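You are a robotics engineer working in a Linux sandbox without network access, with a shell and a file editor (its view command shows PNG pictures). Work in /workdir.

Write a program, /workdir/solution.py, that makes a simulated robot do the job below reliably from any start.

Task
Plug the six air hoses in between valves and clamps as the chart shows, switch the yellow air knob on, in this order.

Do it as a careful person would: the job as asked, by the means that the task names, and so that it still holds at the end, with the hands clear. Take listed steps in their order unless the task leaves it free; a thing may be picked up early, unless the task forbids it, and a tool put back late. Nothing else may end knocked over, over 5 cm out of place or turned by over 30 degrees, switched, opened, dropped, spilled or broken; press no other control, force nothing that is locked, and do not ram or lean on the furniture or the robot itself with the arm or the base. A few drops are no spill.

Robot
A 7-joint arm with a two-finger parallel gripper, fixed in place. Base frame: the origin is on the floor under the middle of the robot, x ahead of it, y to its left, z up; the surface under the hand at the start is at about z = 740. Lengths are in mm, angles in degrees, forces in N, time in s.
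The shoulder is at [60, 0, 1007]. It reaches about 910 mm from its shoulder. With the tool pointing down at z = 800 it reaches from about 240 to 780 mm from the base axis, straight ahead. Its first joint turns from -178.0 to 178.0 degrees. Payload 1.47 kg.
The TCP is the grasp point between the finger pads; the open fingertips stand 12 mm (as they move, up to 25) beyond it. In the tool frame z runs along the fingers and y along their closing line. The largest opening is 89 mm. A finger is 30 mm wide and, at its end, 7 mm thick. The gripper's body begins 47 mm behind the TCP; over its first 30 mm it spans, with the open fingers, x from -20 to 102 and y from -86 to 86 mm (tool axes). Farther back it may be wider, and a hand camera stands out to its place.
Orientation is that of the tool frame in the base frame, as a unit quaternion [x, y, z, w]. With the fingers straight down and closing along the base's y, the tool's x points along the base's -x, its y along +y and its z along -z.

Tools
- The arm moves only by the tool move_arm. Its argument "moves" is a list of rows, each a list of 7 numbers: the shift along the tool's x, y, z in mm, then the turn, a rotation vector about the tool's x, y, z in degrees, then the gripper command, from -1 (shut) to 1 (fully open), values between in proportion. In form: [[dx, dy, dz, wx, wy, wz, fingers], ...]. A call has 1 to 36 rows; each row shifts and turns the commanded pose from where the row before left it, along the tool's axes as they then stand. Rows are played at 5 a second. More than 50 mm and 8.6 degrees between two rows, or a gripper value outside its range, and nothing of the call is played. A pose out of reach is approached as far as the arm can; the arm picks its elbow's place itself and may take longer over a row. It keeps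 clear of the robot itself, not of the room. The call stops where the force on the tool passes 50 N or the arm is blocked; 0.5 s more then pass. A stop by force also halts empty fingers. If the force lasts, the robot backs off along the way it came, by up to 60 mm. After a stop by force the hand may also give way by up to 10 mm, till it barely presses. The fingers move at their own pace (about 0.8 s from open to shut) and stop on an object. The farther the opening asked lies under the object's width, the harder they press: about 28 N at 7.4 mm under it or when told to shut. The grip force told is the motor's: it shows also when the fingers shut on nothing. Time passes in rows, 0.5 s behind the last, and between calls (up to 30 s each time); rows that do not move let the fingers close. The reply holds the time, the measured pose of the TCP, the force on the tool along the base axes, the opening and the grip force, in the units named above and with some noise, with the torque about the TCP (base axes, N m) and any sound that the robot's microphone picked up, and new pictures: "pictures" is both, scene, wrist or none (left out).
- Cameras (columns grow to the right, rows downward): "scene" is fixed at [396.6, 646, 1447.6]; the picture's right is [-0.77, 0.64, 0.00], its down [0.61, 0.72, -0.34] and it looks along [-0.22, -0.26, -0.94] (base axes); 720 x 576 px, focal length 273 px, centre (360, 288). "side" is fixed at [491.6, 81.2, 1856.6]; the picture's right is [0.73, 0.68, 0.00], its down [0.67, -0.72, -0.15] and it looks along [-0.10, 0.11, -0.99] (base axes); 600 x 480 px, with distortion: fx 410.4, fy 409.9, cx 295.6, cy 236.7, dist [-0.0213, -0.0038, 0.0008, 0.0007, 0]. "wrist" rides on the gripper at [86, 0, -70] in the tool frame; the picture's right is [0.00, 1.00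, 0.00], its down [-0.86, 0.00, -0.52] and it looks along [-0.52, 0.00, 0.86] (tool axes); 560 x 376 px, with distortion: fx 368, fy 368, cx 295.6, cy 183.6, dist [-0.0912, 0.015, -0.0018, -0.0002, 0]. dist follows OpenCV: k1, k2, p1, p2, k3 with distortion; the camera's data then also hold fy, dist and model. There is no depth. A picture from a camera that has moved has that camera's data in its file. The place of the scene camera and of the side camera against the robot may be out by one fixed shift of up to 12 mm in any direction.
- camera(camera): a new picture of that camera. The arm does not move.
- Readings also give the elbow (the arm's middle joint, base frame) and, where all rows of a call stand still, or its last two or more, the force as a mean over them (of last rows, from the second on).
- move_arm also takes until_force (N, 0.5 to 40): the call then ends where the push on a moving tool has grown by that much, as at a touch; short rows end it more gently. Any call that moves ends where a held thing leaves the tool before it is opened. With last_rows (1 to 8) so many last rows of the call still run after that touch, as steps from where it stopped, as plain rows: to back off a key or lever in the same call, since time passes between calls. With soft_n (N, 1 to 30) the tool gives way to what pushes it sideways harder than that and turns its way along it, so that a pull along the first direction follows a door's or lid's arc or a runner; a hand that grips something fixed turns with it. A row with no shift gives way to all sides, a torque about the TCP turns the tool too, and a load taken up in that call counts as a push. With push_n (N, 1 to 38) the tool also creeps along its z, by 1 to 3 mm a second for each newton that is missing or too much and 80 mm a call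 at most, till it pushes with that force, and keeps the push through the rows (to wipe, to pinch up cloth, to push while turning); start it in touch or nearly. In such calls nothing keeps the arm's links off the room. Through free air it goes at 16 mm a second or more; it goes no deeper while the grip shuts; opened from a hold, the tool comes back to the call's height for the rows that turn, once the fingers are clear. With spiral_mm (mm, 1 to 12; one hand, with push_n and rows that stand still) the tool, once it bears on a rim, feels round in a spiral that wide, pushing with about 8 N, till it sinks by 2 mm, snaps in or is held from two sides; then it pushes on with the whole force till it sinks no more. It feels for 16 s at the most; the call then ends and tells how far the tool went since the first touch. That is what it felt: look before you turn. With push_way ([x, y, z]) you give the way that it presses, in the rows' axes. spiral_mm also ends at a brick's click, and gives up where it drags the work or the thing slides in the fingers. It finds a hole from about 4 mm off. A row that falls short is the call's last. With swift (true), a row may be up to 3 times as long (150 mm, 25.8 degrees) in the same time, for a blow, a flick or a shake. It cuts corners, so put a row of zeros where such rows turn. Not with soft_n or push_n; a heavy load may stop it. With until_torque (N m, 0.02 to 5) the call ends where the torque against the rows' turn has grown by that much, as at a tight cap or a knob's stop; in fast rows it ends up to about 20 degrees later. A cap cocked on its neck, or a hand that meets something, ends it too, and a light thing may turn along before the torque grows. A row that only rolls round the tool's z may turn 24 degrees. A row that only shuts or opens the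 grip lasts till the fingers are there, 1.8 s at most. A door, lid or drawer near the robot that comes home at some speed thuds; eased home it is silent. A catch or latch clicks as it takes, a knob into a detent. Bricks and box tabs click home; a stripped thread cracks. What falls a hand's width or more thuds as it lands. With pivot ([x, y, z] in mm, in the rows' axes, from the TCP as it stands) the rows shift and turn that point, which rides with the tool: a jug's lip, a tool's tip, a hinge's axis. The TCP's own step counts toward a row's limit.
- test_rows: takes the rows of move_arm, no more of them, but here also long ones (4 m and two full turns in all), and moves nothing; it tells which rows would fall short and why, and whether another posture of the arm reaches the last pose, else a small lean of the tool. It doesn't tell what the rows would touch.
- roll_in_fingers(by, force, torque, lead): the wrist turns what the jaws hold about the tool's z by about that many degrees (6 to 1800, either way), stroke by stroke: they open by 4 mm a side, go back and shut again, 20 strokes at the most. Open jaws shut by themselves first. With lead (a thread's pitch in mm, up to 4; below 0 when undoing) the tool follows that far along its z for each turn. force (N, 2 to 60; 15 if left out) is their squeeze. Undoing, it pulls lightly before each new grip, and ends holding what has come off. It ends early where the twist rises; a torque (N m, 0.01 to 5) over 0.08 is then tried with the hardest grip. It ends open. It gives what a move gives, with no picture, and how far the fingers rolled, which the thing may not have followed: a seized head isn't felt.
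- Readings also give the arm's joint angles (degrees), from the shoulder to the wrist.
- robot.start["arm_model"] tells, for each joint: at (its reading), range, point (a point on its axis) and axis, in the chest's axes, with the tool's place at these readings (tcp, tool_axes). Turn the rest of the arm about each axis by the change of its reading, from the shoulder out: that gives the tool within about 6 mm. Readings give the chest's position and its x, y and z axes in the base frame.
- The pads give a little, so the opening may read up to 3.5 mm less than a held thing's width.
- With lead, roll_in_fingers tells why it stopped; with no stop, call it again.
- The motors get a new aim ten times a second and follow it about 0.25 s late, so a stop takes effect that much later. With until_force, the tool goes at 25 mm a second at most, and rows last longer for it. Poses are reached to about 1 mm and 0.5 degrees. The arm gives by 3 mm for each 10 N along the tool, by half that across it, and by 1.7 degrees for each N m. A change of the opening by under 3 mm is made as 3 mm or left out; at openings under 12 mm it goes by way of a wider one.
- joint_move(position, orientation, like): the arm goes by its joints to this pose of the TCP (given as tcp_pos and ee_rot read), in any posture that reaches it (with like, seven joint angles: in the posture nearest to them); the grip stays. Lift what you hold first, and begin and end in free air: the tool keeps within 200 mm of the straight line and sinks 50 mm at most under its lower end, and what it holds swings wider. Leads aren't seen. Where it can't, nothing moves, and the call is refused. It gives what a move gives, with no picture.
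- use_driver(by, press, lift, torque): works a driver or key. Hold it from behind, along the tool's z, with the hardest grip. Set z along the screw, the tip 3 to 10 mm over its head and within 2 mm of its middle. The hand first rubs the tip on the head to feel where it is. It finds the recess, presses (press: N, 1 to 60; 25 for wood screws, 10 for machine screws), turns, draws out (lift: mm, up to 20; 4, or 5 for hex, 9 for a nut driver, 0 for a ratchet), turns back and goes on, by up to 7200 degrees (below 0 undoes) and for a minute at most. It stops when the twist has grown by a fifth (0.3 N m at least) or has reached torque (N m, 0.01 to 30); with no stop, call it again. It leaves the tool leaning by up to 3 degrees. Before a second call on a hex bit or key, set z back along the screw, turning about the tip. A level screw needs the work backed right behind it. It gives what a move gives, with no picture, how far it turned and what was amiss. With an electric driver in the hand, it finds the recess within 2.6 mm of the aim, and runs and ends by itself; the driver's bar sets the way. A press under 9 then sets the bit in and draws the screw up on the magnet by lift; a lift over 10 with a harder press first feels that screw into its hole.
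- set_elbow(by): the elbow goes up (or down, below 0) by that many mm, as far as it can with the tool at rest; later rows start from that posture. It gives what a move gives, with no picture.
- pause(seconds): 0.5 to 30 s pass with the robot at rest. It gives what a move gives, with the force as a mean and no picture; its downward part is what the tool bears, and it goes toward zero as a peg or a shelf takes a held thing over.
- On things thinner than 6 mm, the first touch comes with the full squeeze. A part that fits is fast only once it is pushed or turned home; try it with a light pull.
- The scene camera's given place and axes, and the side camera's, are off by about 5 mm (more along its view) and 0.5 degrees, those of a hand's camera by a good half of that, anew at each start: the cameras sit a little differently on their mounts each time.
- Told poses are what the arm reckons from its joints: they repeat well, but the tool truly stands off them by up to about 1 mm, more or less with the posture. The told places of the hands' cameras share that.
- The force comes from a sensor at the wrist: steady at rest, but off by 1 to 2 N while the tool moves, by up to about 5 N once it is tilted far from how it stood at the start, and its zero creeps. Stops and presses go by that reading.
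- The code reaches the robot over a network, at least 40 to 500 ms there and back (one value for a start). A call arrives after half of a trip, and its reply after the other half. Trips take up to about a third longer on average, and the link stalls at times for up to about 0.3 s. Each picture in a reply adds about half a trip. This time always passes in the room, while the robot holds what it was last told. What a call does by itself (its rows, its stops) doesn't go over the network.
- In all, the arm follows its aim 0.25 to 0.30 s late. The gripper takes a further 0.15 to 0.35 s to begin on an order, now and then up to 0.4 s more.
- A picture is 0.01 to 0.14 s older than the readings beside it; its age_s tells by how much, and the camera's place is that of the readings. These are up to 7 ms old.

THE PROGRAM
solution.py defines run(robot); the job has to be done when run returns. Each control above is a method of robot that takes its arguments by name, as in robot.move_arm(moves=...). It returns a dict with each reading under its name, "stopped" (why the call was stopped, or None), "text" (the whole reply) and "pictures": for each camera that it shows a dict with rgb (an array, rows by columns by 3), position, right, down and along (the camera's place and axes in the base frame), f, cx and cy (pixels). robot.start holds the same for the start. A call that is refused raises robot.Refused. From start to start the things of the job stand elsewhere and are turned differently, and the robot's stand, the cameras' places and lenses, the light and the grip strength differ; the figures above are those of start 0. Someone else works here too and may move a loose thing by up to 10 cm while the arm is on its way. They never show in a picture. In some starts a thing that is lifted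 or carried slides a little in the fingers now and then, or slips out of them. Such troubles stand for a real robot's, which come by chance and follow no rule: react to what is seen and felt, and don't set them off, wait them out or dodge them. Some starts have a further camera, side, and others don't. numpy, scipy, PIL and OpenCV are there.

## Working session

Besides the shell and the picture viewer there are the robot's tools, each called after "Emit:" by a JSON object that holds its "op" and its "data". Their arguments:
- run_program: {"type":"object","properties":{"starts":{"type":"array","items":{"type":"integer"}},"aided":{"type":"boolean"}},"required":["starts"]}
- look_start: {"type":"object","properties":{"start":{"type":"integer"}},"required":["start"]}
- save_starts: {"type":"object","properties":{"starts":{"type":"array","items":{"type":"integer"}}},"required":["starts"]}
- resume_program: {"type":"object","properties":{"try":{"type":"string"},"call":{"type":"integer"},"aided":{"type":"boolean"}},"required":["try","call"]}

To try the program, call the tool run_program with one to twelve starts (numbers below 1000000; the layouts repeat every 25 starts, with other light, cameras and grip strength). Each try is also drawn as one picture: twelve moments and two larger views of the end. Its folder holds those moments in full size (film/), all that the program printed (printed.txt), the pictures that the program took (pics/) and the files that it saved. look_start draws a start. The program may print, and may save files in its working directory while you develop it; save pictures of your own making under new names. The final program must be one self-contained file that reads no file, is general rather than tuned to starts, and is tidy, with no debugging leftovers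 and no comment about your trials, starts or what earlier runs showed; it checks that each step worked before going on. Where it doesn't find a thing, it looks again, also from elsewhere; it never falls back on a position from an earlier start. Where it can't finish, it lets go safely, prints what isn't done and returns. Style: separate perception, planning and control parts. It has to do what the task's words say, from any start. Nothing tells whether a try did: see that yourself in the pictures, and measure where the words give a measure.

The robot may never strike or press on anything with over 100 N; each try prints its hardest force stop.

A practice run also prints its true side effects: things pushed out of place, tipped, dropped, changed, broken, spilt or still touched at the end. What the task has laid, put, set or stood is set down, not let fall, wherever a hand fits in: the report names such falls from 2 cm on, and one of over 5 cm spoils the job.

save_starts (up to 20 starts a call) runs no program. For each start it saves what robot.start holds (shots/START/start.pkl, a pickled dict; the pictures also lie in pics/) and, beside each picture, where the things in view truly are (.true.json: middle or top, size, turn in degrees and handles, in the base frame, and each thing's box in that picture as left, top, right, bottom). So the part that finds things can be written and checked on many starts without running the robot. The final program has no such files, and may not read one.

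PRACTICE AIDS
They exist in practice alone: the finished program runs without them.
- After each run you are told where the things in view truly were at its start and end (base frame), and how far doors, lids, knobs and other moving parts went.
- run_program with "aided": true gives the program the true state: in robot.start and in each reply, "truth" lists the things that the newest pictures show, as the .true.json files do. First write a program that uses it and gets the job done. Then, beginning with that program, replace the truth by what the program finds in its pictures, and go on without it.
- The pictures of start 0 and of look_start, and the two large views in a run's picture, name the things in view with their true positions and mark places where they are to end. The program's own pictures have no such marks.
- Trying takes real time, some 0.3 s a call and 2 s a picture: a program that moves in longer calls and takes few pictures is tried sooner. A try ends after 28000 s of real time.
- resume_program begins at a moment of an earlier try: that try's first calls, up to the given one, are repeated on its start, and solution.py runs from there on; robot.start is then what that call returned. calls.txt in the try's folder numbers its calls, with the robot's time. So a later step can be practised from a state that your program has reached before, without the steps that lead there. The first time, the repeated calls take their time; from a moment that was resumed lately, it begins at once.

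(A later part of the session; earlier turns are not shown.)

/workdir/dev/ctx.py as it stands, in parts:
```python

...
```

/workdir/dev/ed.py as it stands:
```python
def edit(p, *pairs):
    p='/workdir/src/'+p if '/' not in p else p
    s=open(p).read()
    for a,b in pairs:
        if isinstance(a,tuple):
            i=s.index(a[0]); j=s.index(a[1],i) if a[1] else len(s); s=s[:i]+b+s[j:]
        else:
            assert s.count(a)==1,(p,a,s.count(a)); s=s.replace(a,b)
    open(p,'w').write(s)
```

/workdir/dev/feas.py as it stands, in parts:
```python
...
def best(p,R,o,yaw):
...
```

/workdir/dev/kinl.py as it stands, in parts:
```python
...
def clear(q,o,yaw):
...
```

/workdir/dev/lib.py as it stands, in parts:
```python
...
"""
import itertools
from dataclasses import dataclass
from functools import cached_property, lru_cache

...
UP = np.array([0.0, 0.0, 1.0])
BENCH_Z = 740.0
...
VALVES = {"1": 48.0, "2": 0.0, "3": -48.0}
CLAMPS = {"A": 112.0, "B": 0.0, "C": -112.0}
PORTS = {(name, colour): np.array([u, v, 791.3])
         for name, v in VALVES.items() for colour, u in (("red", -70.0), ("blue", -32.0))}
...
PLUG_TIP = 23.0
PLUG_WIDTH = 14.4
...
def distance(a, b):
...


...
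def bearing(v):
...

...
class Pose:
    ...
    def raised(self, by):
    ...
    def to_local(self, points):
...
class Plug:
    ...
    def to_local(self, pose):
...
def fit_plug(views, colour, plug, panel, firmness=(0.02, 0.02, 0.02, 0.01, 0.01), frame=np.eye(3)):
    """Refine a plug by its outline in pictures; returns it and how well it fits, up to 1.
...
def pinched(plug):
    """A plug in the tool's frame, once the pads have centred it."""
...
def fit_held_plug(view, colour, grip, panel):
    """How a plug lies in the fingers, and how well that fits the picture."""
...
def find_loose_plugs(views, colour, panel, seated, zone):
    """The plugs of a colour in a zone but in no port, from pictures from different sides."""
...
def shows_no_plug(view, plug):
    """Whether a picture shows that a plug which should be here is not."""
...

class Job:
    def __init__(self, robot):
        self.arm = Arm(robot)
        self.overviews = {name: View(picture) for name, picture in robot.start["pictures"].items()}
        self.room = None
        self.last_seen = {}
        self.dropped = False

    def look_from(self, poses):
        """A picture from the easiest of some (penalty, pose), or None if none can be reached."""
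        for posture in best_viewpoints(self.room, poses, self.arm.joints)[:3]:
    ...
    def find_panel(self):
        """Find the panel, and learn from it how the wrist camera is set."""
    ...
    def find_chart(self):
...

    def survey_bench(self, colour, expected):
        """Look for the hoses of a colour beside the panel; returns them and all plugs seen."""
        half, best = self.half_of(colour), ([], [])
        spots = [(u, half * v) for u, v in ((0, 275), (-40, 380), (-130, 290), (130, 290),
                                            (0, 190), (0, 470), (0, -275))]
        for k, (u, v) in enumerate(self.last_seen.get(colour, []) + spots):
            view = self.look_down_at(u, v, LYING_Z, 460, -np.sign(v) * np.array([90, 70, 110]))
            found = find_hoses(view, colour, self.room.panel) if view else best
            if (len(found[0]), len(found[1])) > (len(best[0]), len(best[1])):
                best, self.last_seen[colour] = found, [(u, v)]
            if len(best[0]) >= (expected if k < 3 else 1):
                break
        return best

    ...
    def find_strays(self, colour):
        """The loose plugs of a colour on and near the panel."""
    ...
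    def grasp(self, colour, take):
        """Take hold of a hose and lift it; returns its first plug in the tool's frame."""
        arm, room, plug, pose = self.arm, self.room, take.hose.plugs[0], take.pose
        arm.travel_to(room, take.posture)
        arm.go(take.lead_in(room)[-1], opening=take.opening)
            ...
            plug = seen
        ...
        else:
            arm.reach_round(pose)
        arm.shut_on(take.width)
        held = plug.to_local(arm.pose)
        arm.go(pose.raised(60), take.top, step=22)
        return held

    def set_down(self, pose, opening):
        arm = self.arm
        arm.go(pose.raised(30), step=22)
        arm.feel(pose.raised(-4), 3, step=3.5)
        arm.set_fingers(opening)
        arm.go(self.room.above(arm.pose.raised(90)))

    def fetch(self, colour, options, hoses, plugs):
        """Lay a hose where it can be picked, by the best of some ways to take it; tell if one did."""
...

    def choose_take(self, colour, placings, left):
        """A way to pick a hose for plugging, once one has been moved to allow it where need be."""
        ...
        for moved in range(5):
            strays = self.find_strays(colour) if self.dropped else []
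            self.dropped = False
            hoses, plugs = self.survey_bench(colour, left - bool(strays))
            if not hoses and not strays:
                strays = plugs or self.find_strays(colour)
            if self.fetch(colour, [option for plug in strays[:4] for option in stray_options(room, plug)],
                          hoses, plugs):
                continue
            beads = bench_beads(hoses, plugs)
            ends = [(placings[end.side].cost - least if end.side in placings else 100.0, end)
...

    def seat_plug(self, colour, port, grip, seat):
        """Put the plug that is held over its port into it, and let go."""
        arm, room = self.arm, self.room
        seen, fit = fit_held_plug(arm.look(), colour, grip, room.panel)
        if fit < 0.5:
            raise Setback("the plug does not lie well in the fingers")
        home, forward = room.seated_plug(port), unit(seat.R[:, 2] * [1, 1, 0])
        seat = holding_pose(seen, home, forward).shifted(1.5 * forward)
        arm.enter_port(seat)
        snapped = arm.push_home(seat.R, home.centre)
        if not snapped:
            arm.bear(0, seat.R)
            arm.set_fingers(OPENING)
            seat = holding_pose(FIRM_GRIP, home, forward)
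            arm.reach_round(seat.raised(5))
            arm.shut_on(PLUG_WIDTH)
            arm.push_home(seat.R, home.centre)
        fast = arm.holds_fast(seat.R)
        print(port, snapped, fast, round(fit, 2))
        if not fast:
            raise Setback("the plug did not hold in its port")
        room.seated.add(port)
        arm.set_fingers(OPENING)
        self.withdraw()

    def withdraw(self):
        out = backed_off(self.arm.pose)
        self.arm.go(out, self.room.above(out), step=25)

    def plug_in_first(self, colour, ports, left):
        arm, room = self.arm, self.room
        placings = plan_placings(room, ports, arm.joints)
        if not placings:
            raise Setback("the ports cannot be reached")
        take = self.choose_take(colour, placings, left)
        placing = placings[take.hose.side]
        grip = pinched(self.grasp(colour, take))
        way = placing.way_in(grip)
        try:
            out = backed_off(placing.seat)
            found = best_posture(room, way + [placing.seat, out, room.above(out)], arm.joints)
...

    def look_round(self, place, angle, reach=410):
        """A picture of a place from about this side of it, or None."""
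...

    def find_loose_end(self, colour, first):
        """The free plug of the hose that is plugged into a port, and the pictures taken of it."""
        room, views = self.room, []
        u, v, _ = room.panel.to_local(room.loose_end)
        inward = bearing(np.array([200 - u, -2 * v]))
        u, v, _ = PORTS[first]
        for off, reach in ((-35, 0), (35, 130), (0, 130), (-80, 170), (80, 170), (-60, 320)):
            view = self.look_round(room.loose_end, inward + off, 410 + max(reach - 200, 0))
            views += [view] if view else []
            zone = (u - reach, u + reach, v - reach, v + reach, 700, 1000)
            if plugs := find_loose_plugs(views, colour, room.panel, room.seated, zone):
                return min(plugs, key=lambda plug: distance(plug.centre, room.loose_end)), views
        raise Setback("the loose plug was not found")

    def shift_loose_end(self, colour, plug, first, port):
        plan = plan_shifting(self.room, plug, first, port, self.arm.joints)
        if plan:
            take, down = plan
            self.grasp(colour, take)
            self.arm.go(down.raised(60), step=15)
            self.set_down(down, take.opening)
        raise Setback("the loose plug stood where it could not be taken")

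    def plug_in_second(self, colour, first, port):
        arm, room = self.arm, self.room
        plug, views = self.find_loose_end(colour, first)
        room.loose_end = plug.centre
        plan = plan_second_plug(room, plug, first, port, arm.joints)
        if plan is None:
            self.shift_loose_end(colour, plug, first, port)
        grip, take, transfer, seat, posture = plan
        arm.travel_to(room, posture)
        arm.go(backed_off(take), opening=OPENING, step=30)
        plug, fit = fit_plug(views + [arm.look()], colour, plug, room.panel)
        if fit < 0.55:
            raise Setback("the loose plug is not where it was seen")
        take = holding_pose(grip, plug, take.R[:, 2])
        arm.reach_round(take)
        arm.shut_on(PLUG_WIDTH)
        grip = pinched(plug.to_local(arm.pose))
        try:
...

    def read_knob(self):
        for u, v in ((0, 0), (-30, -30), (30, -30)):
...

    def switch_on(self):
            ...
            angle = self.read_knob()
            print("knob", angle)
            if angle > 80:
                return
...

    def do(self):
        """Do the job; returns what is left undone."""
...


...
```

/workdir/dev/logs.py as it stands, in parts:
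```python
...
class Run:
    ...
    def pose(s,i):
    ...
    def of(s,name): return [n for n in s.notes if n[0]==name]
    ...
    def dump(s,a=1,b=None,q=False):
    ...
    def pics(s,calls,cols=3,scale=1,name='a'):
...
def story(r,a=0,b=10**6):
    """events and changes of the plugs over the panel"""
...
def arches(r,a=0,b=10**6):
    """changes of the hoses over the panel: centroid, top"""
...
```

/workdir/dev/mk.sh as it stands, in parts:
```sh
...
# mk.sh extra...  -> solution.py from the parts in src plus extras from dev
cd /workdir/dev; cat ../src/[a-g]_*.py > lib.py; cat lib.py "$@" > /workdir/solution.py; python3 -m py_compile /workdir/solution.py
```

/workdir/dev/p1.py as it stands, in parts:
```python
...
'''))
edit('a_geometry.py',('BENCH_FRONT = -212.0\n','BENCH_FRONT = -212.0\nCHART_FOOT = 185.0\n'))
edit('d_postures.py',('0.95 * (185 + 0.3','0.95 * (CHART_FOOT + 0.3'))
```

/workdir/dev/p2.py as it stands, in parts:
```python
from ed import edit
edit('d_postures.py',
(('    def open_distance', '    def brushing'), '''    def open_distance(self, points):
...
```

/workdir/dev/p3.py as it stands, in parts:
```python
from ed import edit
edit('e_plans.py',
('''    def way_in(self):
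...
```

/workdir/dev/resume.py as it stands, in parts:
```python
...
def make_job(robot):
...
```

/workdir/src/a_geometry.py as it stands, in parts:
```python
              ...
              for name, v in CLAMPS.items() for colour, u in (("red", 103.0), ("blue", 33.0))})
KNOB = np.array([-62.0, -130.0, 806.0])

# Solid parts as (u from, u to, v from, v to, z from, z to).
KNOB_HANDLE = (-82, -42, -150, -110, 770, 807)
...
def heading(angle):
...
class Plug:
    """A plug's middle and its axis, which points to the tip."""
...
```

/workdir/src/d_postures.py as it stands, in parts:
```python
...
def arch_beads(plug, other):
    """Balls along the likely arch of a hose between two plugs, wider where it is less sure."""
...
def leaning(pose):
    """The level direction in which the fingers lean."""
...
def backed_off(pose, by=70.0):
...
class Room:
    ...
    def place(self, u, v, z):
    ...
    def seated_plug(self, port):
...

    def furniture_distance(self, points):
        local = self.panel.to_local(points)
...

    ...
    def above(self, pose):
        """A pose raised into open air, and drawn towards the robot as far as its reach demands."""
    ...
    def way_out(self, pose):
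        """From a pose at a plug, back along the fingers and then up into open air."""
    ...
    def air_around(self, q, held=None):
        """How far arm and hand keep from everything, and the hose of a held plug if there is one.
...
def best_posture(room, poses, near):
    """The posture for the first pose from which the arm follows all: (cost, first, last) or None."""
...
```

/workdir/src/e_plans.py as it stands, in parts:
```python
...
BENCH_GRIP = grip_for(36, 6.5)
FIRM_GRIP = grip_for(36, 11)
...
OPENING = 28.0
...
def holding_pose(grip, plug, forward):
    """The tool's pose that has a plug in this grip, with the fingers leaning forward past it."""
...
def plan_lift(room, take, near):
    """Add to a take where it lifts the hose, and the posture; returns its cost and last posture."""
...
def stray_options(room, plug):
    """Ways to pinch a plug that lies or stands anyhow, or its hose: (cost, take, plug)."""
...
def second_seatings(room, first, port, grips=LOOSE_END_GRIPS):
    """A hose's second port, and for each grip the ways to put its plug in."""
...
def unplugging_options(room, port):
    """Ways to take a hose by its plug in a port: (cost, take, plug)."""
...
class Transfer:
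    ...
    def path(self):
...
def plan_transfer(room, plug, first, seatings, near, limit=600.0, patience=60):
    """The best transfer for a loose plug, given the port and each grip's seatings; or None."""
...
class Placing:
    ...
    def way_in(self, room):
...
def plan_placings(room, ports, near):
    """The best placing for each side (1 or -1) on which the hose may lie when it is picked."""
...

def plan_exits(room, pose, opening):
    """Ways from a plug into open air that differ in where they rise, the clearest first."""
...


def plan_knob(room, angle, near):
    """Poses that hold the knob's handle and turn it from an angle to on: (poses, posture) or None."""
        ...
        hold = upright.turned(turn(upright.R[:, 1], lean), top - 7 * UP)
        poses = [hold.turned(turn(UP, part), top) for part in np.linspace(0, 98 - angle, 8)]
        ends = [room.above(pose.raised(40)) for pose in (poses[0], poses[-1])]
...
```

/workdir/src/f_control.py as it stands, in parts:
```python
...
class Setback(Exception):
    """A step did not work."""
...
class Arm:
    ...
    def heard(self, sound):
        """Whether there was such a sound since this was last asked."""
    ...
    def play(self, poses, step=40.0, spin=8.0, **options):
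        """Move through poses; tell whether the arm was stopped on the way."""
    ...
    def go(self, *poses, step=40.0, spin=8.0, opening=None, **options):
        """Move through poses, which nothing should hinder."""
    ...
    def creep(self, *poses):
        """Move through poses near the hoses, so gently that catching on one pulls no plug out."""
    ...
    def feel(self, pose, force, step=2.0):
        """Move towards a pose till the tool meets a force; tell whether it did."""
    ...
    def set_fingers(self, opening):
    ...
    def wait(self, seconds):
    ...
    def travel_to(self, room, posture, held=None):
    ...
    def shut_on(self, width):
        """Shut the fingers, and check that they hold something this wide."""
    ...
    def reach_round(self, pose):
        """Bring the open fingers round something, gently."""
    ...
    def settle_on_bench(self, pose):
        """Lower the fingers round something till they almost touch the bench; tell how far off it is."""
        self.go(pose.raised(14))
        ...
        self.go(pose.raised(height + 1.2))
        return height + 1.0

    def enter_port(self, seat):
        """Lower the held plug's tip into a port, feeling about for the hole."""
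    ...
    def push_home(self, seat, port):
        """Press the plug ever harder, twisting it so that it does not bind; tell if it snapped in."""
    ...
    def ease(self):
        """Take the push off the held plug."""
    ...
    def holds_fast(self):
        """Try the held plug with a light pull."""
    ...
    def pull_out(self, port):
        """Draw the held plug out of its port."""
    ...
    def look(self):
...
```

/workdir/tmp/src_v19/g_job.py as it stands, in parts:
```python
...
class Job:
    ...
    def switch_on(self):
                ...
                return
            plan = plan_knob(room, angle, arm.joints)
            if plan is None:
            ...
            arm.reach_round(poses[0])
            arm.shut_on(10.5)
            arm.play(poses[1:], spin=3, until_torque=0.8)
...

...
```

```bash
cd /workdir/dev; cat > /tmp/e.py <<'EOF'
import sys; sys.path.insert(0,'/workdir/dev')
from ed import edit
edit('f_control.py',
('''till they almost touch the bench; tell how far off it is."""''','''till they almost touch the bench.

        Returns how much higher than expected the thing lies.
        """'''),
('return height + 1.0','return height + 2.5'))
edit('g_job.py',
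('''        self.dropped = False

    def look_from''','''        self.placings = {}
        self.failures = Counter()

    def look_from'''),
('''        arm.shut_on(take.width)
        held = plug.to_local(arm.pose)
        arm.go(pose.raised(60), take.top, step=22)
        return held
''','''        arm.shut_on(take.width)
        held = plug.to_local(arm.pose)
        if take.port:
            arm.pull_out(plug.centre)
            room.unseat(take.port)
        if take.from_bench:
            arm.go(pose.raised(60), take.top, step=22)
        else:
            arm.creep(pose.raised(80), take.top)
        return held
'''),
('''            strays = self.find_strays(colour) if self.dropped else []
            self.dropped = False
            hoses, plugs = self.survey_bench(colour, left - bool(strays))
            if not hoses and not strays:
                strays = plugs or self.find_strays(colour)
            if self.fetch(colour, [option for plug in strays[:4] for option in stray_options(room, plug)],
                          hoses, plugs):
                continue
''','''            hoses, plugs = self.survey_bench(colour)
            if len(hoses) < self.loose_hoses(colour):
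                strays = self.find_strays(colour) or ([] if hoses else plugs)
                options = [option for plug in strays[:4] for option in stray_options(room, plug)]
                if self.fetch(colour, options, hoses, plugs):
                    continue
'''),
('def choose_take(self, colour, placings, left):','def choose_take(self, colour, placings):'),
('''    def survey_bench(self, colour, expected):
''','''    def loose_hoses(self, colour):
        """How many hoses of a colour are in no port."""
        started = [*self.room.loose_arches, *(ports[0] for ports in self.room.arches)]
        return len(VALVES) - sum(tint == colour for _, tint in started)

    def survey_bench(self, colour):
'''),
('''            if len(best[0]) >= (expected if k < 3 else 1):''','''            if len(best[0]) >= min(self.loose_hoses(colour), len(VALVES) if k < 3 else 1):'''),
(('    def seat_plug','    def look_round'),'''    def seat_plug(self, colour, port, grip, seat):
        """Put the plug that is held over its port into it."""
        arm, room = self.arm, self.room
        seen, fit = fit_held_plug(arm.look(), colour, grip, room.panel)
        if fit < 0.5:
            raise Setback("the plug does not lie well in the fingers")
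        home = room.seated_plug(port)
        seat = holding_pose(seen, home, leaning(seat))
        arm.enter_port(seat)
        snapped = arm.push_home(seat, home.centre)
        deep = arm.pose.p[2] - seat.p[2] < 2
        arm.ease()
        if deep and not snapped:
            arm.set_fingers(OPENING)
            seat = holding_pose(FIRM_GRIP, home, leaning(seat))
            arm.reach_round(seat.raised(5))
            arm.shut_on(PLUG_WIDTH)
            snapped = arm.push_home(seat, home.centre)
            arm.ease()
        if not (snapped or deep and arm.holds_fast()):
            raise Setback("the plug did not go home")

    def withdraw(self):
        """Let go and get into open air, by another way if the hand catches on a hose."""
        arm = self.arm
        arm.set_fingers(max(arm.opening, OPENING))
        if self.room.air_around(arm.joints) > 0:
            return
        start = arm.pose
        for way in plan_exits(self.room, start, arm.opening)[:5]:
            try:
                return arm.creep(*way)
            except Setback:
                passed = [pose for pose in way[:-1] if pose.p[2] < arm.pose.p[2] - 5]
                arm.play(passed[::-1] or way[:1], step=15)
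        arm.play([self.room.above(arm.pose.raised(30))], step=15)

    def plug_in_first(self, colour, ports):
        arm, room, state = self.arm, self.room, (ports, frozenset(self.room.seated))
        if state not in self.placings:
            self.placings[state] = plan_placings(room, ports, arm.joints)
        if not self.placings[state]:
            raise Setback("the ports cannot be reached")
        take = self.choose_take(colour, self.placings[state])
        placing = self.placings[state][take.hose.side]
        grip = pinched(self.grasp(colour, take))
        way, first = placing.way_in(room), placing.ports[0]
        try:
            found = best_posture(room, way + [placing.seat] + room.way_out(placing.seat), arm.joints)
            arm.travel_to(room, found[1] if found else placing.posture, grip)
            arm.go(way[1], step=22)
            arm.wait(2)
            arm.go(*way[2:], step=12)
            self.seat_plug(colour, first, grip, placing.seat)
        except Setback:
            if arm.holding:
                arm.creep(arm.pose.raised(20), *(pose for pose in way[::-1]
                                                 if pose.p[2] > arm.pose.p[2] + 20))
                arm.travel_to(room, plan_lift(room, take, arm.joints)[1], grip)
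                self.set_down(take.pose, OPENING)
            raise
        room.seat_first(first, placing.landing)
        self.withdraw()

'''),
(('    def find_loose_end','    def read_knob'),'''    def find_loose_end(self, colour, first):
        """The free plug of the hose that is plugged into a port, and the pictures taken of it."""
        room, views = self.room, []
        likely = room.loose_arches[first][-1, :3] - PLUG_TIP * UP
        u, v, _ = room.panel.to_local(likely)
        inward = bearing(np.array([200 - u, -2 * v]))
        u, v, _ = PORTS[first]
        for off, reach in ((-35, 0), (35, 130), (0, 170), (-80, 210), (80, 210), (-60, 320)):
            view = self.look_round(likely, inward + off, 410 + max(reach - 210, 0))
            views += [view] if view else []
            zone = (u - reach, u + reach, v - reach, v + reach, 700, 1000)
            if plugs := find_loose_plugs(views, colour, room.panel, room.seated, zone):
                return min(plugs, key=lambda plug: distance(plug.centre, likely)), views
        raise Setback("the loose plug was not found")

    def unplug(self, colour, first):
        """Pull out a hose that has one plug in, and lay it on the bench for a new beginning."""
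        hoses, plugs = self.survey_bench(colour)
        if not self.fetch(colour, unplugging_options(self.room, first), hoses, plugs):
            raise Setback("the hose cannot be taken out again")

    def plug_in_second(self, colour, first, port, limit):
        arm, room = self.arm, self.room
        plug, views = self.find_loose_end(colour, first)
        room.seat_first(first, plug)
        plan = plan_transfer(room, plug, first, second_seatings(room, first, port), arm.joints, limit)
        if plan is None:
            raise DeadEnd("the loose plug stands where it cannot be taken")
        arm.travel_to(room, plan.posture)
        arm.go(backed_off(plan.take), opening=OPENING, step=25)
        plug, fit = fit_plug(views + [arm.look()], colour, plug, room.panel)
        if fit < 0.55:
            raise Setback("the loose plug is not where it was seen")
        take, carry = holding_pose(plan.grip, plug, plan.take.R[:, 2]), plan.path()[1:-1]
        arm.reach_round(take)
        arm.shut_on(PLUG_WIDTH)
        grip = pinched(plug.to_local(arm.pose))
        try:
            arm.creep(*carry, plan.seat.raised(50))
            self.seat_plug(colour, port, grip, plan.seat)
        except Setback:
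            if arm.holding:
                reached = np.argmin([distance(pose.p, arm.pose.p) for pose in carry])
                arm.play([arm.pose.raised(25), *carry[reached::-1]], step=15, spin=6)
                arm.feel(take.raised(-4), 3, step=3.5)
            raise
        room.seat_second(first, port)
        self.withdraw()

    def recover(self):
        """Set down what the hand may still hold, and get clear."""
        arm = self.arm
        if arm.holding:
            arm.feel(arm.pose.raised(BENCH_Z - arm.pose.p[2]), 3, step=5)
        self.withdraw()

    def attempt(self, name, step, *arguments):
        """Try a step; after a setback get clear, or give up if it has failed too often."""
        try:
            return step(*arguments)
        except Setback as setback:
            print(f"Setback at {name}: {setback}")
            self.failures[name] += 1
            self.recover()
            if self.failures[name] >= MOST_TRIES:
                raise
            return setback

    def connect(self, name, ports):
        """Plug in a hose from wherever it is, and start it anew if its second plug will not go in."""
        room, colour = self.room, ports[0][1]
        if not room.seated.intersection(ports):
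            self.attempt(name, self.plug_in_first, colour, ports)
            return
        first, second = sorted(ports, key=room.seated.__contains__, reverse=True)
        for _ in range(3):
            setback = self.attempt(name, self.plug_in_second, colour, first, second,
                                   320 + 50 * self.failures[name])
            if setback is None or second in room.seated:
                return
            if isinstance(setback, DeadEnd):
                break
        self.attempt(name, self.unplug, colour, first)

    def check_plugs(self):
        """Look whether all plugs are still in, and forget those that are not."""
        room = self.room
        views = [self.look_round(room.place(20, 0, 800), angle, 430) for angle in (-50, 0, 50)]
        for port in sorted(room.seated):
            if any(shows_no_plug(view, room.seated_plug(port)) for view in views if view):
                print(f"The plug in {port} has come out")
                room.unseat(port)

'''),
('''            print("knob", angle)
''',''),
('''            arm.set_fingers(OPENING)
            arm.go(room.above(arm.pose.raised(40)), step=25)
''','''            arm.set_fingers(OPENING)
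            arm.creep(arm.pose.raised(40), room.above(arm.pose.raised(40)))
'''),
(('    def do(self)',None),'''    def open_hoses(self):
        """The hoses that are not in yet, one that has been begun first."""
        seated = self.room.seated if self.room else set()
        return sorted((name for name, ports in self.hoses.items() if not seated.issuperset(ports)),
                      key=lambda name: seated.isdisjoint(self.hoses[name]))

    def do(self):
        self.find_panel()
        self.hoses = plan_order(self.find_chart())
        while not self.air_on:
            while names := self.open_hoses():
                self.connect(names[0], self.hoses[names[0]])
                if self.arm.heard("pop") or not self.open_hoses():
                    self.attempt("the check", self.check_plugs)
            self.air_on = self.attempt("the air knob", self.switch_on) is None


def run(robot):
    job = Job(robot)
    try:
        job.do()
        print("Done: six hoses are plugged in and the air is on.")
    except Setback as setback:
        undone = job.open_hoses() if job.hoses else ["all six hoses"]
        print(f"Gave up, as {setback}. Not done: {', '.join(undone + ['the air knob'])}.")
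'''),
('''        self.failures = Counter()
''','''        self.failures = Counter()
        self.hoses, self.air_on = {}, False
'''),
('''

class Job:''','''
MOST_TRIES = 9


class DeadEnd(Setback):
    """Trying the same step again would not help."""


class Job:'''))
edit('a_geometry.py',('import itertools\n','import itertools\nfrom collections import Counter\n'))
edit('d_postures.py',
('''    def furniture_distance(self''','''    def seat_first(self, port, loose):
        """Note a hose with one plug in a port and the other loose."""
        self.seated.add(port)
        self.loose_arches[port] = arch_beads(self.seated_plug(port), loose)

    def seat_second(self, first, port):
        self.seated.add(port)
        del self.loose_arches[first]
        self.arches[first, port] = arch_beads(self.seated_plug(first), self.seated_plug(port))

    def unseat(self, port):
        self.seated.remove(port)
        self.loose_arches.pop(port, None)
        for ports in [ports for ports in self.arches if port in ports]:
            del self.arches[ports]
            self.seat_first(ports[ports[0] == port], self.seated_plug(port))

    def furniture_distance(self'''))
edit('e_plans.py',
('''def plan_exits(''','''def plan_order(chart):
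    """The pairs of ports by the hoses' names, in an order that keeps the later ports within reach.

    The middle clamp comes first, and a blue hose before the longer red one that arches past it.
    """
    links = sorted(chart.items(), key=lambda link: (abs(CLAMPS[link[1]]), -CLAMPS[link[1]]))
    return {f"the {colour} hose {valve}-{clamp}": ((valve, colour), (clamp, colour))
            for group in (links[:2], links[2:]) for colour in ("blue", "red")
            for valve, clamp in group}


def plan_exits('''))
EOF
python3 /tmp/e.py; cat > x7.py <<'EOF'

def run(robot):
    job = make_job(robot); arm = job.arm; room = job.room
    print(job.attempt('knob', job.switch_on))
EOF
python3 resume.py 019_start17 11; python3 - <<'EOF'
from logs import *
r=Run('019_start17'); r.dump(8,16)
EOF
./mk.sh ctx.py x7.py tap.py; python3 -m pyflakes lib.py 2>&1 | head
```

```text
seated set()
8 join 0  t 17.4 [   4.9  130.4 1097.3] psi 0 tilt 24 cam -180 F [-0.2  0.1 -0.2] gap 88.9   
9 camera
10 join 0  t 23.2 [   6.1  191.6 1101.7] psi 51 tilt 23 cam -44 F [-0.2 -0.3 -0.3] gap 88.9   
11 join 0  t 26.7 [   0.   237.2 1103.6] psi 90 tilt 31 cam 90 F [ 0.2 -0.2  0. ] gap 88.9   
12 camera
13 join 0  t 31.3 [-79.4 286.8 942.9] psi 169 tilt 29 cam -7 F [-0.2 -0.1 -0.4] gap 88.9   
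14 join 0  t 34.9 [-112.5  282.7  842.9] psi -95 tilt 54 cam -95 F [ 0.5  0.8 -0.9] gap 88.9   
15 move 1  t 36.5 [-112.1  281.5  812. ] psi -95 tilt 54 cam -95 F [ 0.6  0.8 -0.9] gap 27.5   
python3.13: No module named pyflakes
```

```bash
cd /workdir/dev; cat > /tmp/e.py <<'EOF'
import sys; sys.path.insert(0,'/workdir/dev')
from ed import edit
edit('g_job.py',
('''        for port in sorted(room.seated):
            if any(shows_no_plug(view, room.seated_plug(port)) for view in views if view):
                print(f"The plug in {port} has come out")
                room.unseat(port)
''','''        gone = [port for port in sorted(room.seated)
                if any(shows_no_plug(view, room.seated_plug(port)) for view in views if view)]
        for port in gone:
            room.unseat(port)
        if gone:
            raise Setback(f"no plug shows in {gone}")
'''))
EOF
python3 /tmp/e.py; python3 resume.py 019_start17 8; ./mk.sh ctx.py x7.py tap.py
```

```text
seated set()
```

Emit:
{"op": "resume_program", "data": {"try": "019_start17", "call": 8, "aided": true}}

```text
start 17: the program ran to its end; ended at 51 s after 13 calls; force stops 0; side effects: none; picture: runs/021_start17/film.png
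truly, at the start (base frame, mm): blue air hose middle [335.0, 182.0, 744.0]; blue hose plug middle [296.0, 73.0, 748.0], turned -131.0 degrees; blue hose plug middle [348.0, 67.0, 748.0], turned -52.0 degrees; blue air hose middle [510.0, 203.0, 746.0]; blue hose plug middle [418.0, 133.0, 748.0], turned 141.0 degrees; blue hose plug middle [470.0, 90.0, 748.0], turned 149.0 degrees; blue air hose middle [551.0, 212.0, 746.0]; blue hose plug middle [557.0, 99.0, 749.0], turned 95.0 degrees; blue hose plug middle [595.0, 105.0, 748.0], turned -117.0 degrees; red air hose middle [389.0, -496.0, 744.0]; red hose plug middle [312.0, -408.0, 748.0], turned -29.0 degrees; red hose plug middle [352.0, -389.0, 748.0], turned -68.0 degrees; red air hose middle [472.0, -485.0, 745.0]; red hose plug middle [429.0, -382.0, 748.0], turned 93.0 degrees; red hose plug middle [470.0, -379.0, 749.0], turned 67.0 degrees; red air hose middle [565.0, -526.0, 744.0]
truly, at the end (base frame, mm): blue air hose middle [335.0, 182.0, 744.0]; blue hose plug middle [296.0, 73.0, 748.0], turned -131.0 degrees; blue hose plug middle [348.0, 67.0, 748.0], turned -52.0 degrees; blue air hose middle [510.0, 203.0, 746.0]; blue hose plug middle [418.0, 133.0, 748.0], turned 141.0 degrees; blue hose plug middle [470.0, 90.0, 748.0], turned 149.0 degrees; blue air hose middle [551.0, 212.0, 746.0]; blue hose plug middle [557.0, 99.0, 749.0], turned 95.0 degrees; blue hose plug middle [595.0, 105.0, 748.0], turned -117.0 degrees; red air hose middle [389.0, -496.0, 744.0]; red hose plug middle [312.0, -408.0, 748.0], turned -29.0 degrees; red hose plug middle [352.0, -389.0, 748.0], turned -68.0 degrees; red air hose middle [472.0, -485.0, 745.0]; red hose plug middle [429.0, -382.0, 748.0], turned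 93.0 degrees; red hose plug middle [470.0, -379.0, 749.0], turned 67.0 degrees; red air hose middle [565.0, -526.0, 744.0]
None
real 50 cpu 2 robot 50 calls 14
```

```bash
cd /workdir/dev; python3 - <<'EOF'
from logs import *
r=Run('021_start17'); r.dump(1); print([n[3] for n in r.of('knob_angle')]); r.pics(list(r.views),2,1.5)
print([ (i,x.get('moment')) for i,(n,kw,x) in enumerate(r.log) if n=='move_arm'])
for i in r.views: print([t for t in r.log[i][2]['truth'] if 'knob' in t['name']])
EOF
ls /workdir/runs/021_start17
```

```text
1 join 0  t 20.1 [ -61.3  -92.1 1001.4] psi -90 tilt 31 cam -90 F [-0.   0.2 -0.7] gap 88.9   
2 camera
3 join 0  t 24.2 [ -62.5 -130.6  876.9] psi 0 tilt 0 cam -2 F [0.2 0.  0.1] gap 88.9   
4 move 1  t 26.3 [ -61.5 -129.1  857.5] psi -1 tilt 0 cam -2 F [0.1 0.3 0. ] gap 27.5   
5 move 1  t 27.3 [ -61.4 -129.1  846.1] psi 89 tilt 0 cam -2 F [-0.2 -0.1 -0.2] gap 27.5   
6 move 8 4 t 29.8 [ -61.9 -130.3  818. ] psi -1 tilt 0 cam -2 F [-0.1 -0.2  0.1] gap 27.5   
7 move 1  t 31.5 [ -61.9 -129.9  818.1] psi -0 tilt 0 cam -1 F [-0.3  0.7  0.1] gap 12.3   
8 move 35  t 39.5 [ -61.6 -130.6  818. ] psi 90 tilt 0 cam 90 F [1.1 0.8 0. ] gap 12.1 click stopped in row 35: the torque grew by the amount asked; the  
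9 move 1  t 41.4 [ -61.6 -130.6  818. ] psi 90 tilt 0 cam 91 F [-0.1 -0.1 -0.3] gap 27.9   
10 move 3 6 t 44.6 [ -61.7 -129.6  877.7] psi 90 tilt 0 cam 91 F [-0.1 -0.  -0.1] gap 27.9   
11 join 0  t 47.5 [ -67.5 -117.   964.7] psi -91 tilt 15 cam -1 F [ 0.  -0.1 -0.5] gap 27.9   
12 join 0  t 50.1 [ -62.   -93.  1001.7] psi -90 tilt 31 cam -90 F [-0.   0.3 -0.6] gap 27.9   
13 camera
[-2.0, 88.0]
[(4, [-0.05, 0.02, 0.0]), (5, [0.0, -0.02, 0.0]), (6, [0.02, 0.0, 0.0]), (7, [0.02, 0.0, 0.72]), (8, [-0.14, -0.04, -0.28]), (9, [0.01, 0.0, 0.0]), (10, [0.0, -0.01, 0.0])]
[]
[]
calls.txt
film
film.png
log.pkl
pics
printed.txt
solution.py
```

View /workdir/tmp/a.png

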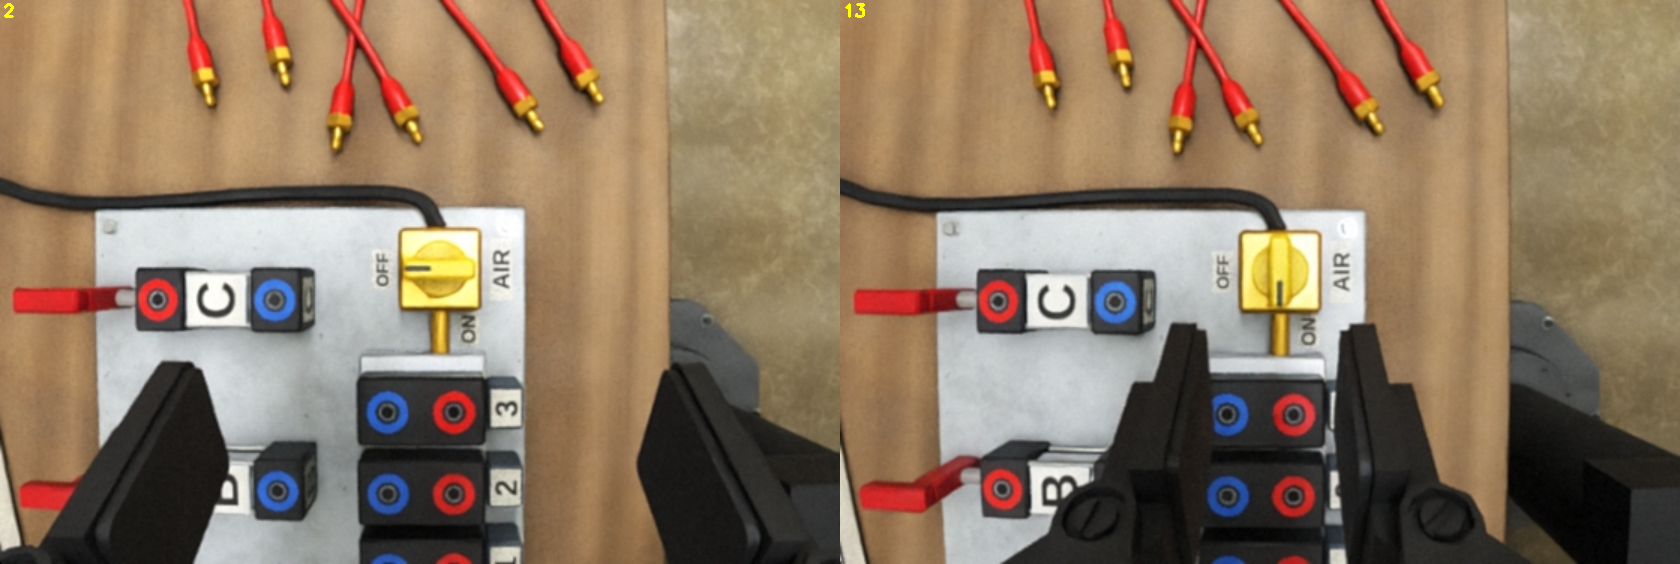

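```bash
cd /workdir/dev; cat > /tmp/e.py <<'EOF'
import sys; sys.path.insert(0,'/workdir/dev')
from ed import edit
edit('g_job.py',
('arm.shut_on(10.5)','arm.shut_on(KNOB_WIDTH)'),
('plan_knob(room, angle, arm.joints)','plan_knob(room, angle if angle > 8 else 0.0, arm.joints)'))
edit('e_plans.py',('np.linspace(0, 98 - angle, 8)','np.linspace(0, 93 - angle, 8)'))
edit('a_geometry.py',('KNOB = np.array([-62.0, -130.0, 806.0])\n','KNOB = np.array([-62.0, -130.0, 806.0])\nKNOB_WIDTH = 12.0\n'))
EOF
python3 /tmp/e.py; python3 resume.py 019_start0 23; cat > x8.py <<'EOF'

def run(robot):
    job = make_job(robot); arm = job.arm; room = job.room
    job.half_of = lambda colour: 1 if colour == 'blue' else -1
    first = ('B', 'blue')
    grip = Plug(BENCH_GRIP.centre + 1.5 * UP @ holding_pose(BENCH_GRIP, Plug(np.zeros(3), heading(0)), -UP).R, BENCH_GRIP.axis)
    job.seat_plug('blue', first, grip, arm.pose)
    room.seat_first(first, Plug(room.place(45, 75, 773), -UP))
    job.withdraw()
    print(job.attempt('x', job.unplug, 'blue', first))
    ports = (('1', 'blue'), first)
    for _ in range(4):
        if not room.seated.issuperset(ports): job.connect('x', ports)
    job.attempt('c', job.check_plugs)
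EOF
./mk.sh ctx.py x8.py tap.py
```

```text
seated set()
```

Emit:
{"op": "resume_program", "data": {"try": "019_start0", "call": 23, "aided": true}}

```text
start 0: the program ran to its end; ended at 187 s after 64 calls; force stops 0; side effects: none; picture: runs/022_start0/film.png
truly, at the start (base frame, mm): blue air hose middle [123.0, 468.0, 744.0]; blue hose plug middle [221.0, 406.0, 748.0], turned -54.0 degrees; blue hose plug middle [238.0, 455.0, 748.0], turned 25.0 degrees; blue air hose middle [276.0, 537.0, 746.0]; blue hose plug middle [333.0, 434.0, 748.0], turned -115.0 degrees; blue hose plug middle [369.0, 471.0, 748.0], turned -138.0 degrees; blue air hose middle [303.0, 601.0, 746.0]; blue hose plug middle [402.0, 543.0, 749.0], turned -145.0 degrees; blue hose plug middle [413.0, 572.0, 748.0], turned -88.0 degrees; red air hose middle [672.0, -39.0, 744.0]; red hose plug middle [573.0, 20.0, 748.0], turned 2.0 degrees; red hose plug middle [609.0, 58.0, 748.0], turned -84.0 degrees; red air hose middle [767.0, 29.0, 744.0]; red hose plug middle [662.0, 74.0, 748.0], turned 17.0 degrees; red hose plug middle [690.0, 117.0, 748.0], turned -65.0 degrees; red air hose middle [851.0, 70.0, 744.0]
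truly, at the end (base frame, mm): blue air hose middle [473.0, 231.0, 846.0]; blue hose plug middle [361.0, 264.0, 754.0], turned 152.0 degrees; blue hose plug middle [530.0, 318.0, 798.0], turned 71.0 degrees; blue air hose middle [425.0, 377.0, 884.0]; blue hose plug middle [366.0, 400.0, 762.0], turned 55.0 degrees; blue hose plug middle [451.0, 306.0, 799.0], turned 79.0 degrees; blue air hose middle [365.0, 463.0, 746.0]; blue hose plug middle [422.0, 561.0, 749.0], turned 68.0 degrees; blue hose plug middle [400.0, 564.0, 750.0], turned -108.0 degrees; red air hose middle [672.0, -39.0, 744.0]; red hose plug middle [573.0, 20.0, 748.0], turned 2.0 degrees; red hose plug middle [609.0, 58.0, 748.0], turned -84.0 degrees; red air hose middle [767.0, 29.0, 744.0]; red hose plug middle [662.0, 74.0, 748.0], turned 17.0 degrees; red hose plug middle [690.0, 117.0, 748.0], turned -65.0 degrees; red air hose middle [851.0, 70.0, 744.0]
Setback at x: the hose cannot be taken out again
the hose cannot be taken out again
Setback at x: the loose plug stands where it cannot be taken
Setback at x: the hose cannot be taken out again
real 285 cpu 12 robot 187 calls 65
```

```bash
cd /workdir/dev; python3 - <<'EOF'
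from logs import *
r=Run('022_start0'); r.dump(1); story(r)
EOF
```

```text
1 camera b[ 41.  81. 774.]9 b[ 32.  -1. 849.]8
2 move 3  t 53.3 [ 15.3  -9.5 841.2] psi 29 tilt 37 cam -152 F [ 0.4 -0.6  0.2] gap 14.4   
3 move 7 9 t 55.6 [ 16.1 -10.1 835.6] psi 29 tilt 37 cam -152 F [-0.1 -0.2  1.7] gap 14.4  stopped in row 7: the force on the tool changed by as much a 
4 move 1  t 56.7 [ 15.4  -9.8 841.7] psi 29 tilt 37 cam -152 F [ 0.4 -0.3  0.2] gap 14.4   
5 move 1  t 57.7 [ 18.9  -8.5 841.9] psi 30 tilt 37 cam -151 F [ 0.4 -0.6  0.3] gap 14.4   
6 move 8 9 t 60.6 [ 19.3  -8.1 832.3] psi 29 tilt 38 cam -152 F [ 3.  -0.4  1.9] gap 14.4  stopped in row 8: the force on the tool changed by as much a 
7 move 1  t 61.6 [ 17.3  -8.7 832.8] psi 29 tilt 37 cam -152 F [2.4 0.7 4.5] gap 14.4   
8 move 1  t 62.7 [ 16.8  -9.2 830.9] psi 29 tilt 38 cam -152 F [2.1 1.5 7. ] gap 14.4   
9 move 1  t 63.7 [ 16.3  -9.4 827.4] psi 30 tilt 37 cam -151 F [ 1.4  1.6 10.5] gap 14.4   
10 move 9  t 66.4 [ 15.9 -10.3 822.8] psi 29 tilt 37 cam -152 F [1.1 0.7 7.1] gap 14.4 snap  
11 move 1  t 67.4 [ 15.8 -10.1 822.9] psi 29 tilt 37 cam -152 F [ 2.8 -0.6  4. ] gap 14.4   
12 move 1  t 69.3 [ 15.7 -10.1 822.8] psi 29 tilt 37 cam -152 F [ 0.3 -0.4  0.6] gap 27.9   
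13 move 8 6 t 76.2 [-21.7 -30.5 958.2] psi 29 tilt 36 cam -152 F [ 0.6 -0.6  0.5] gap 27.9   
14 join 0  t 78.8 [ -27.3 -105.5 1053.1] psi 23 tilt 47 cam -143 F [ 0.4 -0.6  0.4] gap 27.9   
15 join 0  t 82.4 [  24.2   64.4 1098. ] psi 50 tilt 39 cam -30 F [ 0.3 -0.3  0. ] gap 27.9   
16 join 0  t 85.3 [   0.4  237.6 1103.4] psi 90 tilt 31 cam 90 F [ 0.1 -0.1  0.5] gap 27.9   
17 camera b[ 35.  76. 773.]16 b[ 33.   0. 799.]1
18 move 1  t 87.5 [   0.4  237.6 1103.6] psi 90 tilt 31 cam 90 F [-0.  -0.1  0.4] gap 27.9   
19 join 0  t 89.6 [   9.4  260.8 1015.7] psi -79 tilt 14 cam 101 F [-0.  -0.6 -0.2] gap 27.9   
20 camera b[ 35.  76. 773.]16 b[ 33.   0. 799.]1
21 join 0  t 92.4 [-142.1  104.7 1015.6] psi -9 tilt 14 cam 171 F [1.3 0.1 0.7] gap 27.9   
22 camera b[ 35.  76. 773.]16 b[ 33.   0. 799.]1
23 join 0  t 94.9 [ -91.6  206.7 1015.7] psi -44 tilt 14 cam 136 F [ 0.3 -0.3 -0.1] gap 27.9   
24 camera b[ 35.  76. 773.]16 b[ 33.   0. 799.]1
25 join 0  t 98.1 [ 112.9  174.5 1056.4] psi 60 tilt 1 cam 56 F [0.6 0.1 0.3] gap 27.9   
26 camera b[ 35.  76. 773.]16 b[ 33.   0. 799.]1
27 move 1  t 102.7 [ 112.8  174.7 1056.5] psi 55 tilt 1 cam 56 F [0.  0.  0.2] gap 27.9   
28 join 0  t 104.6 [  -0.1  237.7 1104.1] psi 90 tilt 31 cam 90 F [0.3 0.1 0.4] gap 27.9   
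29 camera b[ 35.  76. 773.]16 b[ 33.   0. 799.]1
30 move 1  t 106.8 [   0.3  237.3 1103.7] psi 90 tilt 31 cam 90 F [ 0.1 -0.   0.1] gap 27.9   
31 join 0  t 108.6 [  60.9  355.5 1010.9] psi 83 tilt 1 cam 74 F [-0.5  0.1  0. ] gap 27.9   
32 camera b[ 35.  76. 773.]16 b[ 33.   0. 799.]1
33 join 0  t 111.5 [-126.6  350.   969.2] psi -34 tilt 14 cam 145 F [ 0.2 -0.2  0.3] gap 27.9   
34 camera b[ 35.  76. 773.]16 b[ 33.   0. 799.]1
35 join 0  t 113.9 [-35.1 418.1 968.9] psi -71 tilt 14 cam 110 F [ 0.2 -0.1 -0.1] gap 27.9   
36 camera b[ 35.  76. 773.]16 b[ 33.   0. 799.]1
37 join 0  t 117.1 [ 106.   332.5 1010.4] psi 57 tilt 1 cam 50 F [ 0.1 -0.1 -0.1] gap 27.9   
38 camera b[ 35.  76. 773.]16 b[ 33.   0. 799.]1
39 join 0  t 124.2 [   8.7  317.6 1048.7] psi -105 tilt 28 cam -44 F [-0.4 -0.1 -0.4] gap 27.9   
40 join 0  t 126.2 [ -20.5  288.8 1050.5] psi -97 tilt 54 cam -89 F [-0.  -0.1 -0.3] gap 27.9   
41 move 10  t 129.0 [ 38.2 303.4 811.7] psi -96 tilt 54 cam -89 F [-0.4 -0.5 -0.3] gap 27.9   
42 camera b[ 35.  76. 773.]16 b[ 33.   0. 799.]1
43 move 3  t 131.3 [ 33.5 272.4 787.1] psi -97 tilt 54 cam -89 F [-0.3 -0.4 -0.8] gap 27.9   
44 move 8 4 t 133.7 [ 31.9 247.3 769.2] psi -97 tilt 54 cam -89 F [-0.1 -0.2 -0.5] gap 27.9   
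45 move 1  t 135.3 [ 31.8 247.3 769.1] psi -97 tilt 54 cam -89 F [-0.1 -0.4 -0.6] gap 14.4   
46 move 30 6 t 149.0 [-49.2  37.2 874.1] psi 30 tilt 36 cam -150 F [ 1.8  0.1 -0.5] gap 14.4   
47 camera b[-202.   35.  763.]19 b[ 32.  -1. 799.]4 b[-24. 176. 764.]12 b[-31.  48. 850.]1
48 move 3  t 150.9 [-49.9  37.8 843.6] psi 30 tilt 36 cam -151 F [ 0.5 -0.4  0.4] gap 14.4   
49 move 8 9 t 153.5 [-48.9  37.8 831.1] psi 29 tilt 36 cam -151 F [-0.6  0.1  2.8] gap 14.4   
50 move 1  t 154.5 [-48.8  37.6 831.1] psi 30 tilt 36 cam -151 F [1.1 0.3 3.8] gap 14.4   
51 move 1  t 155.5 [-49.   37.7 830.2] psi 30 tilt 36 cam -151 F [-2.2  1.1 10.2] gap 14.4   
52 move 1  t 156.5 [-48.8  37.7 828.9] psi 30 tilt 36 cam -151 F [-2.3  1.8 14.7] gap 14.4   
53 move 9  t 159.2 [-48.8  37.6 826.6] psi 30 tilt 36 cam -151 F [1.4 1.3 9.9] gap 14.4   
54 move 1  t 160.2 [-49.1  37.7 824.8] psi 30 tilt 36 cam -151 F [ 0.1  1.  15.1] gap 14.4 snap  
55 move 1  t 161.3 [-49.1  37.8 824.9] psi 30 tilt 36 cam -151 F [ 2.5 -0.1  7.2] gap 14.4   
56 move 1  t 162.3 [-49.5  37.8 825. ] psi 30 tilt 35 cam -151 F [ 4.7 -0.6  1.6] gap 14.4   
57 move 1  t 164.3 [-49.5  37.8 825.1] psi 30 tilt 35 cam -151 F [0.6 0.2 0.7] gap 27.9   
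58 move 12 6 t 174.4 [ -84.9   17.  1040.8] psi 30 tilt 35 cam -152 F [ 0.2 -0.2  0.5] gap 28.3 thud  
59 join 0  t 177.9 [-151.4  147.8 1036.5] psi -6 tilt 46 cam 72 F [ 0.4 -0.4  0.1] gap 28.3   
60 camera b[-124.   82.  755.]57 b[ 33.   0. 799.]2 b[-24. 174. 763.]20 b[-31.  48. 800.]1
61 join 0  t 182.3 [-203.7  -36.3 1037.1] psi 44 tilt 46 cam 122 F [0.6 0.2 0.3] gap 28.3   
62 camera b[-124.   82.  755.]57 b[ 33.   0. 799.]2 b[-24. 174. 763.]20 b[-31.  48. 800.]1
63 join 0  t 186.6 [-151.4 -148.2 1036.4] psi 6 tilt 46 cam -72 F [ 0.6 -0.1  0.4] gap 28.3   
64 camera b[-124.   82.  755.]57 b[ 33.   0. 799.]2 b[-24. 174. 763.]20 b[-31.  48. 800.]1
0 b(41,81,774)9 b(32,-1,848)8 | 1 seat_plug Bblue | 2 b(40,79,774)5 b(32,0,817)7 | 3 b(43,79,774)3 b(32,-1,812)9 | 4 b(32,-1,818)9 | 5 b(35,0,818)9 | 6 b(41,79,774)4 b(36,2,809)7 | 7 b(38,77,774)8 b(35,0,809)3 | 8 b(35,0,807)2 | 9 b(36,76,774)13 b(33,0,803)1 | 10 b(33,0,799)1 snap | 14 unplug | 18 recover | 19 plug_in_second | 27 recover !!the loose plug stands where it cannot be | 28 unplug | 30 recover | 31 plug_in_second | 46 b(-203,36,764)20 b(-24,176,764)12 b(-31,48,850)1 | 47 seat_plug 1blue | 48 b(-32,48,819)2 | 49 b(-31,48,806)1 | 53 b(-31,48,802)2 | 54 b(-31,48,800)1 snap | 57 b(-24,174,763)20 | 58 b(-116,79,762)26 thud | 59 check_plugs b(-124,82,755)57 | 
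```

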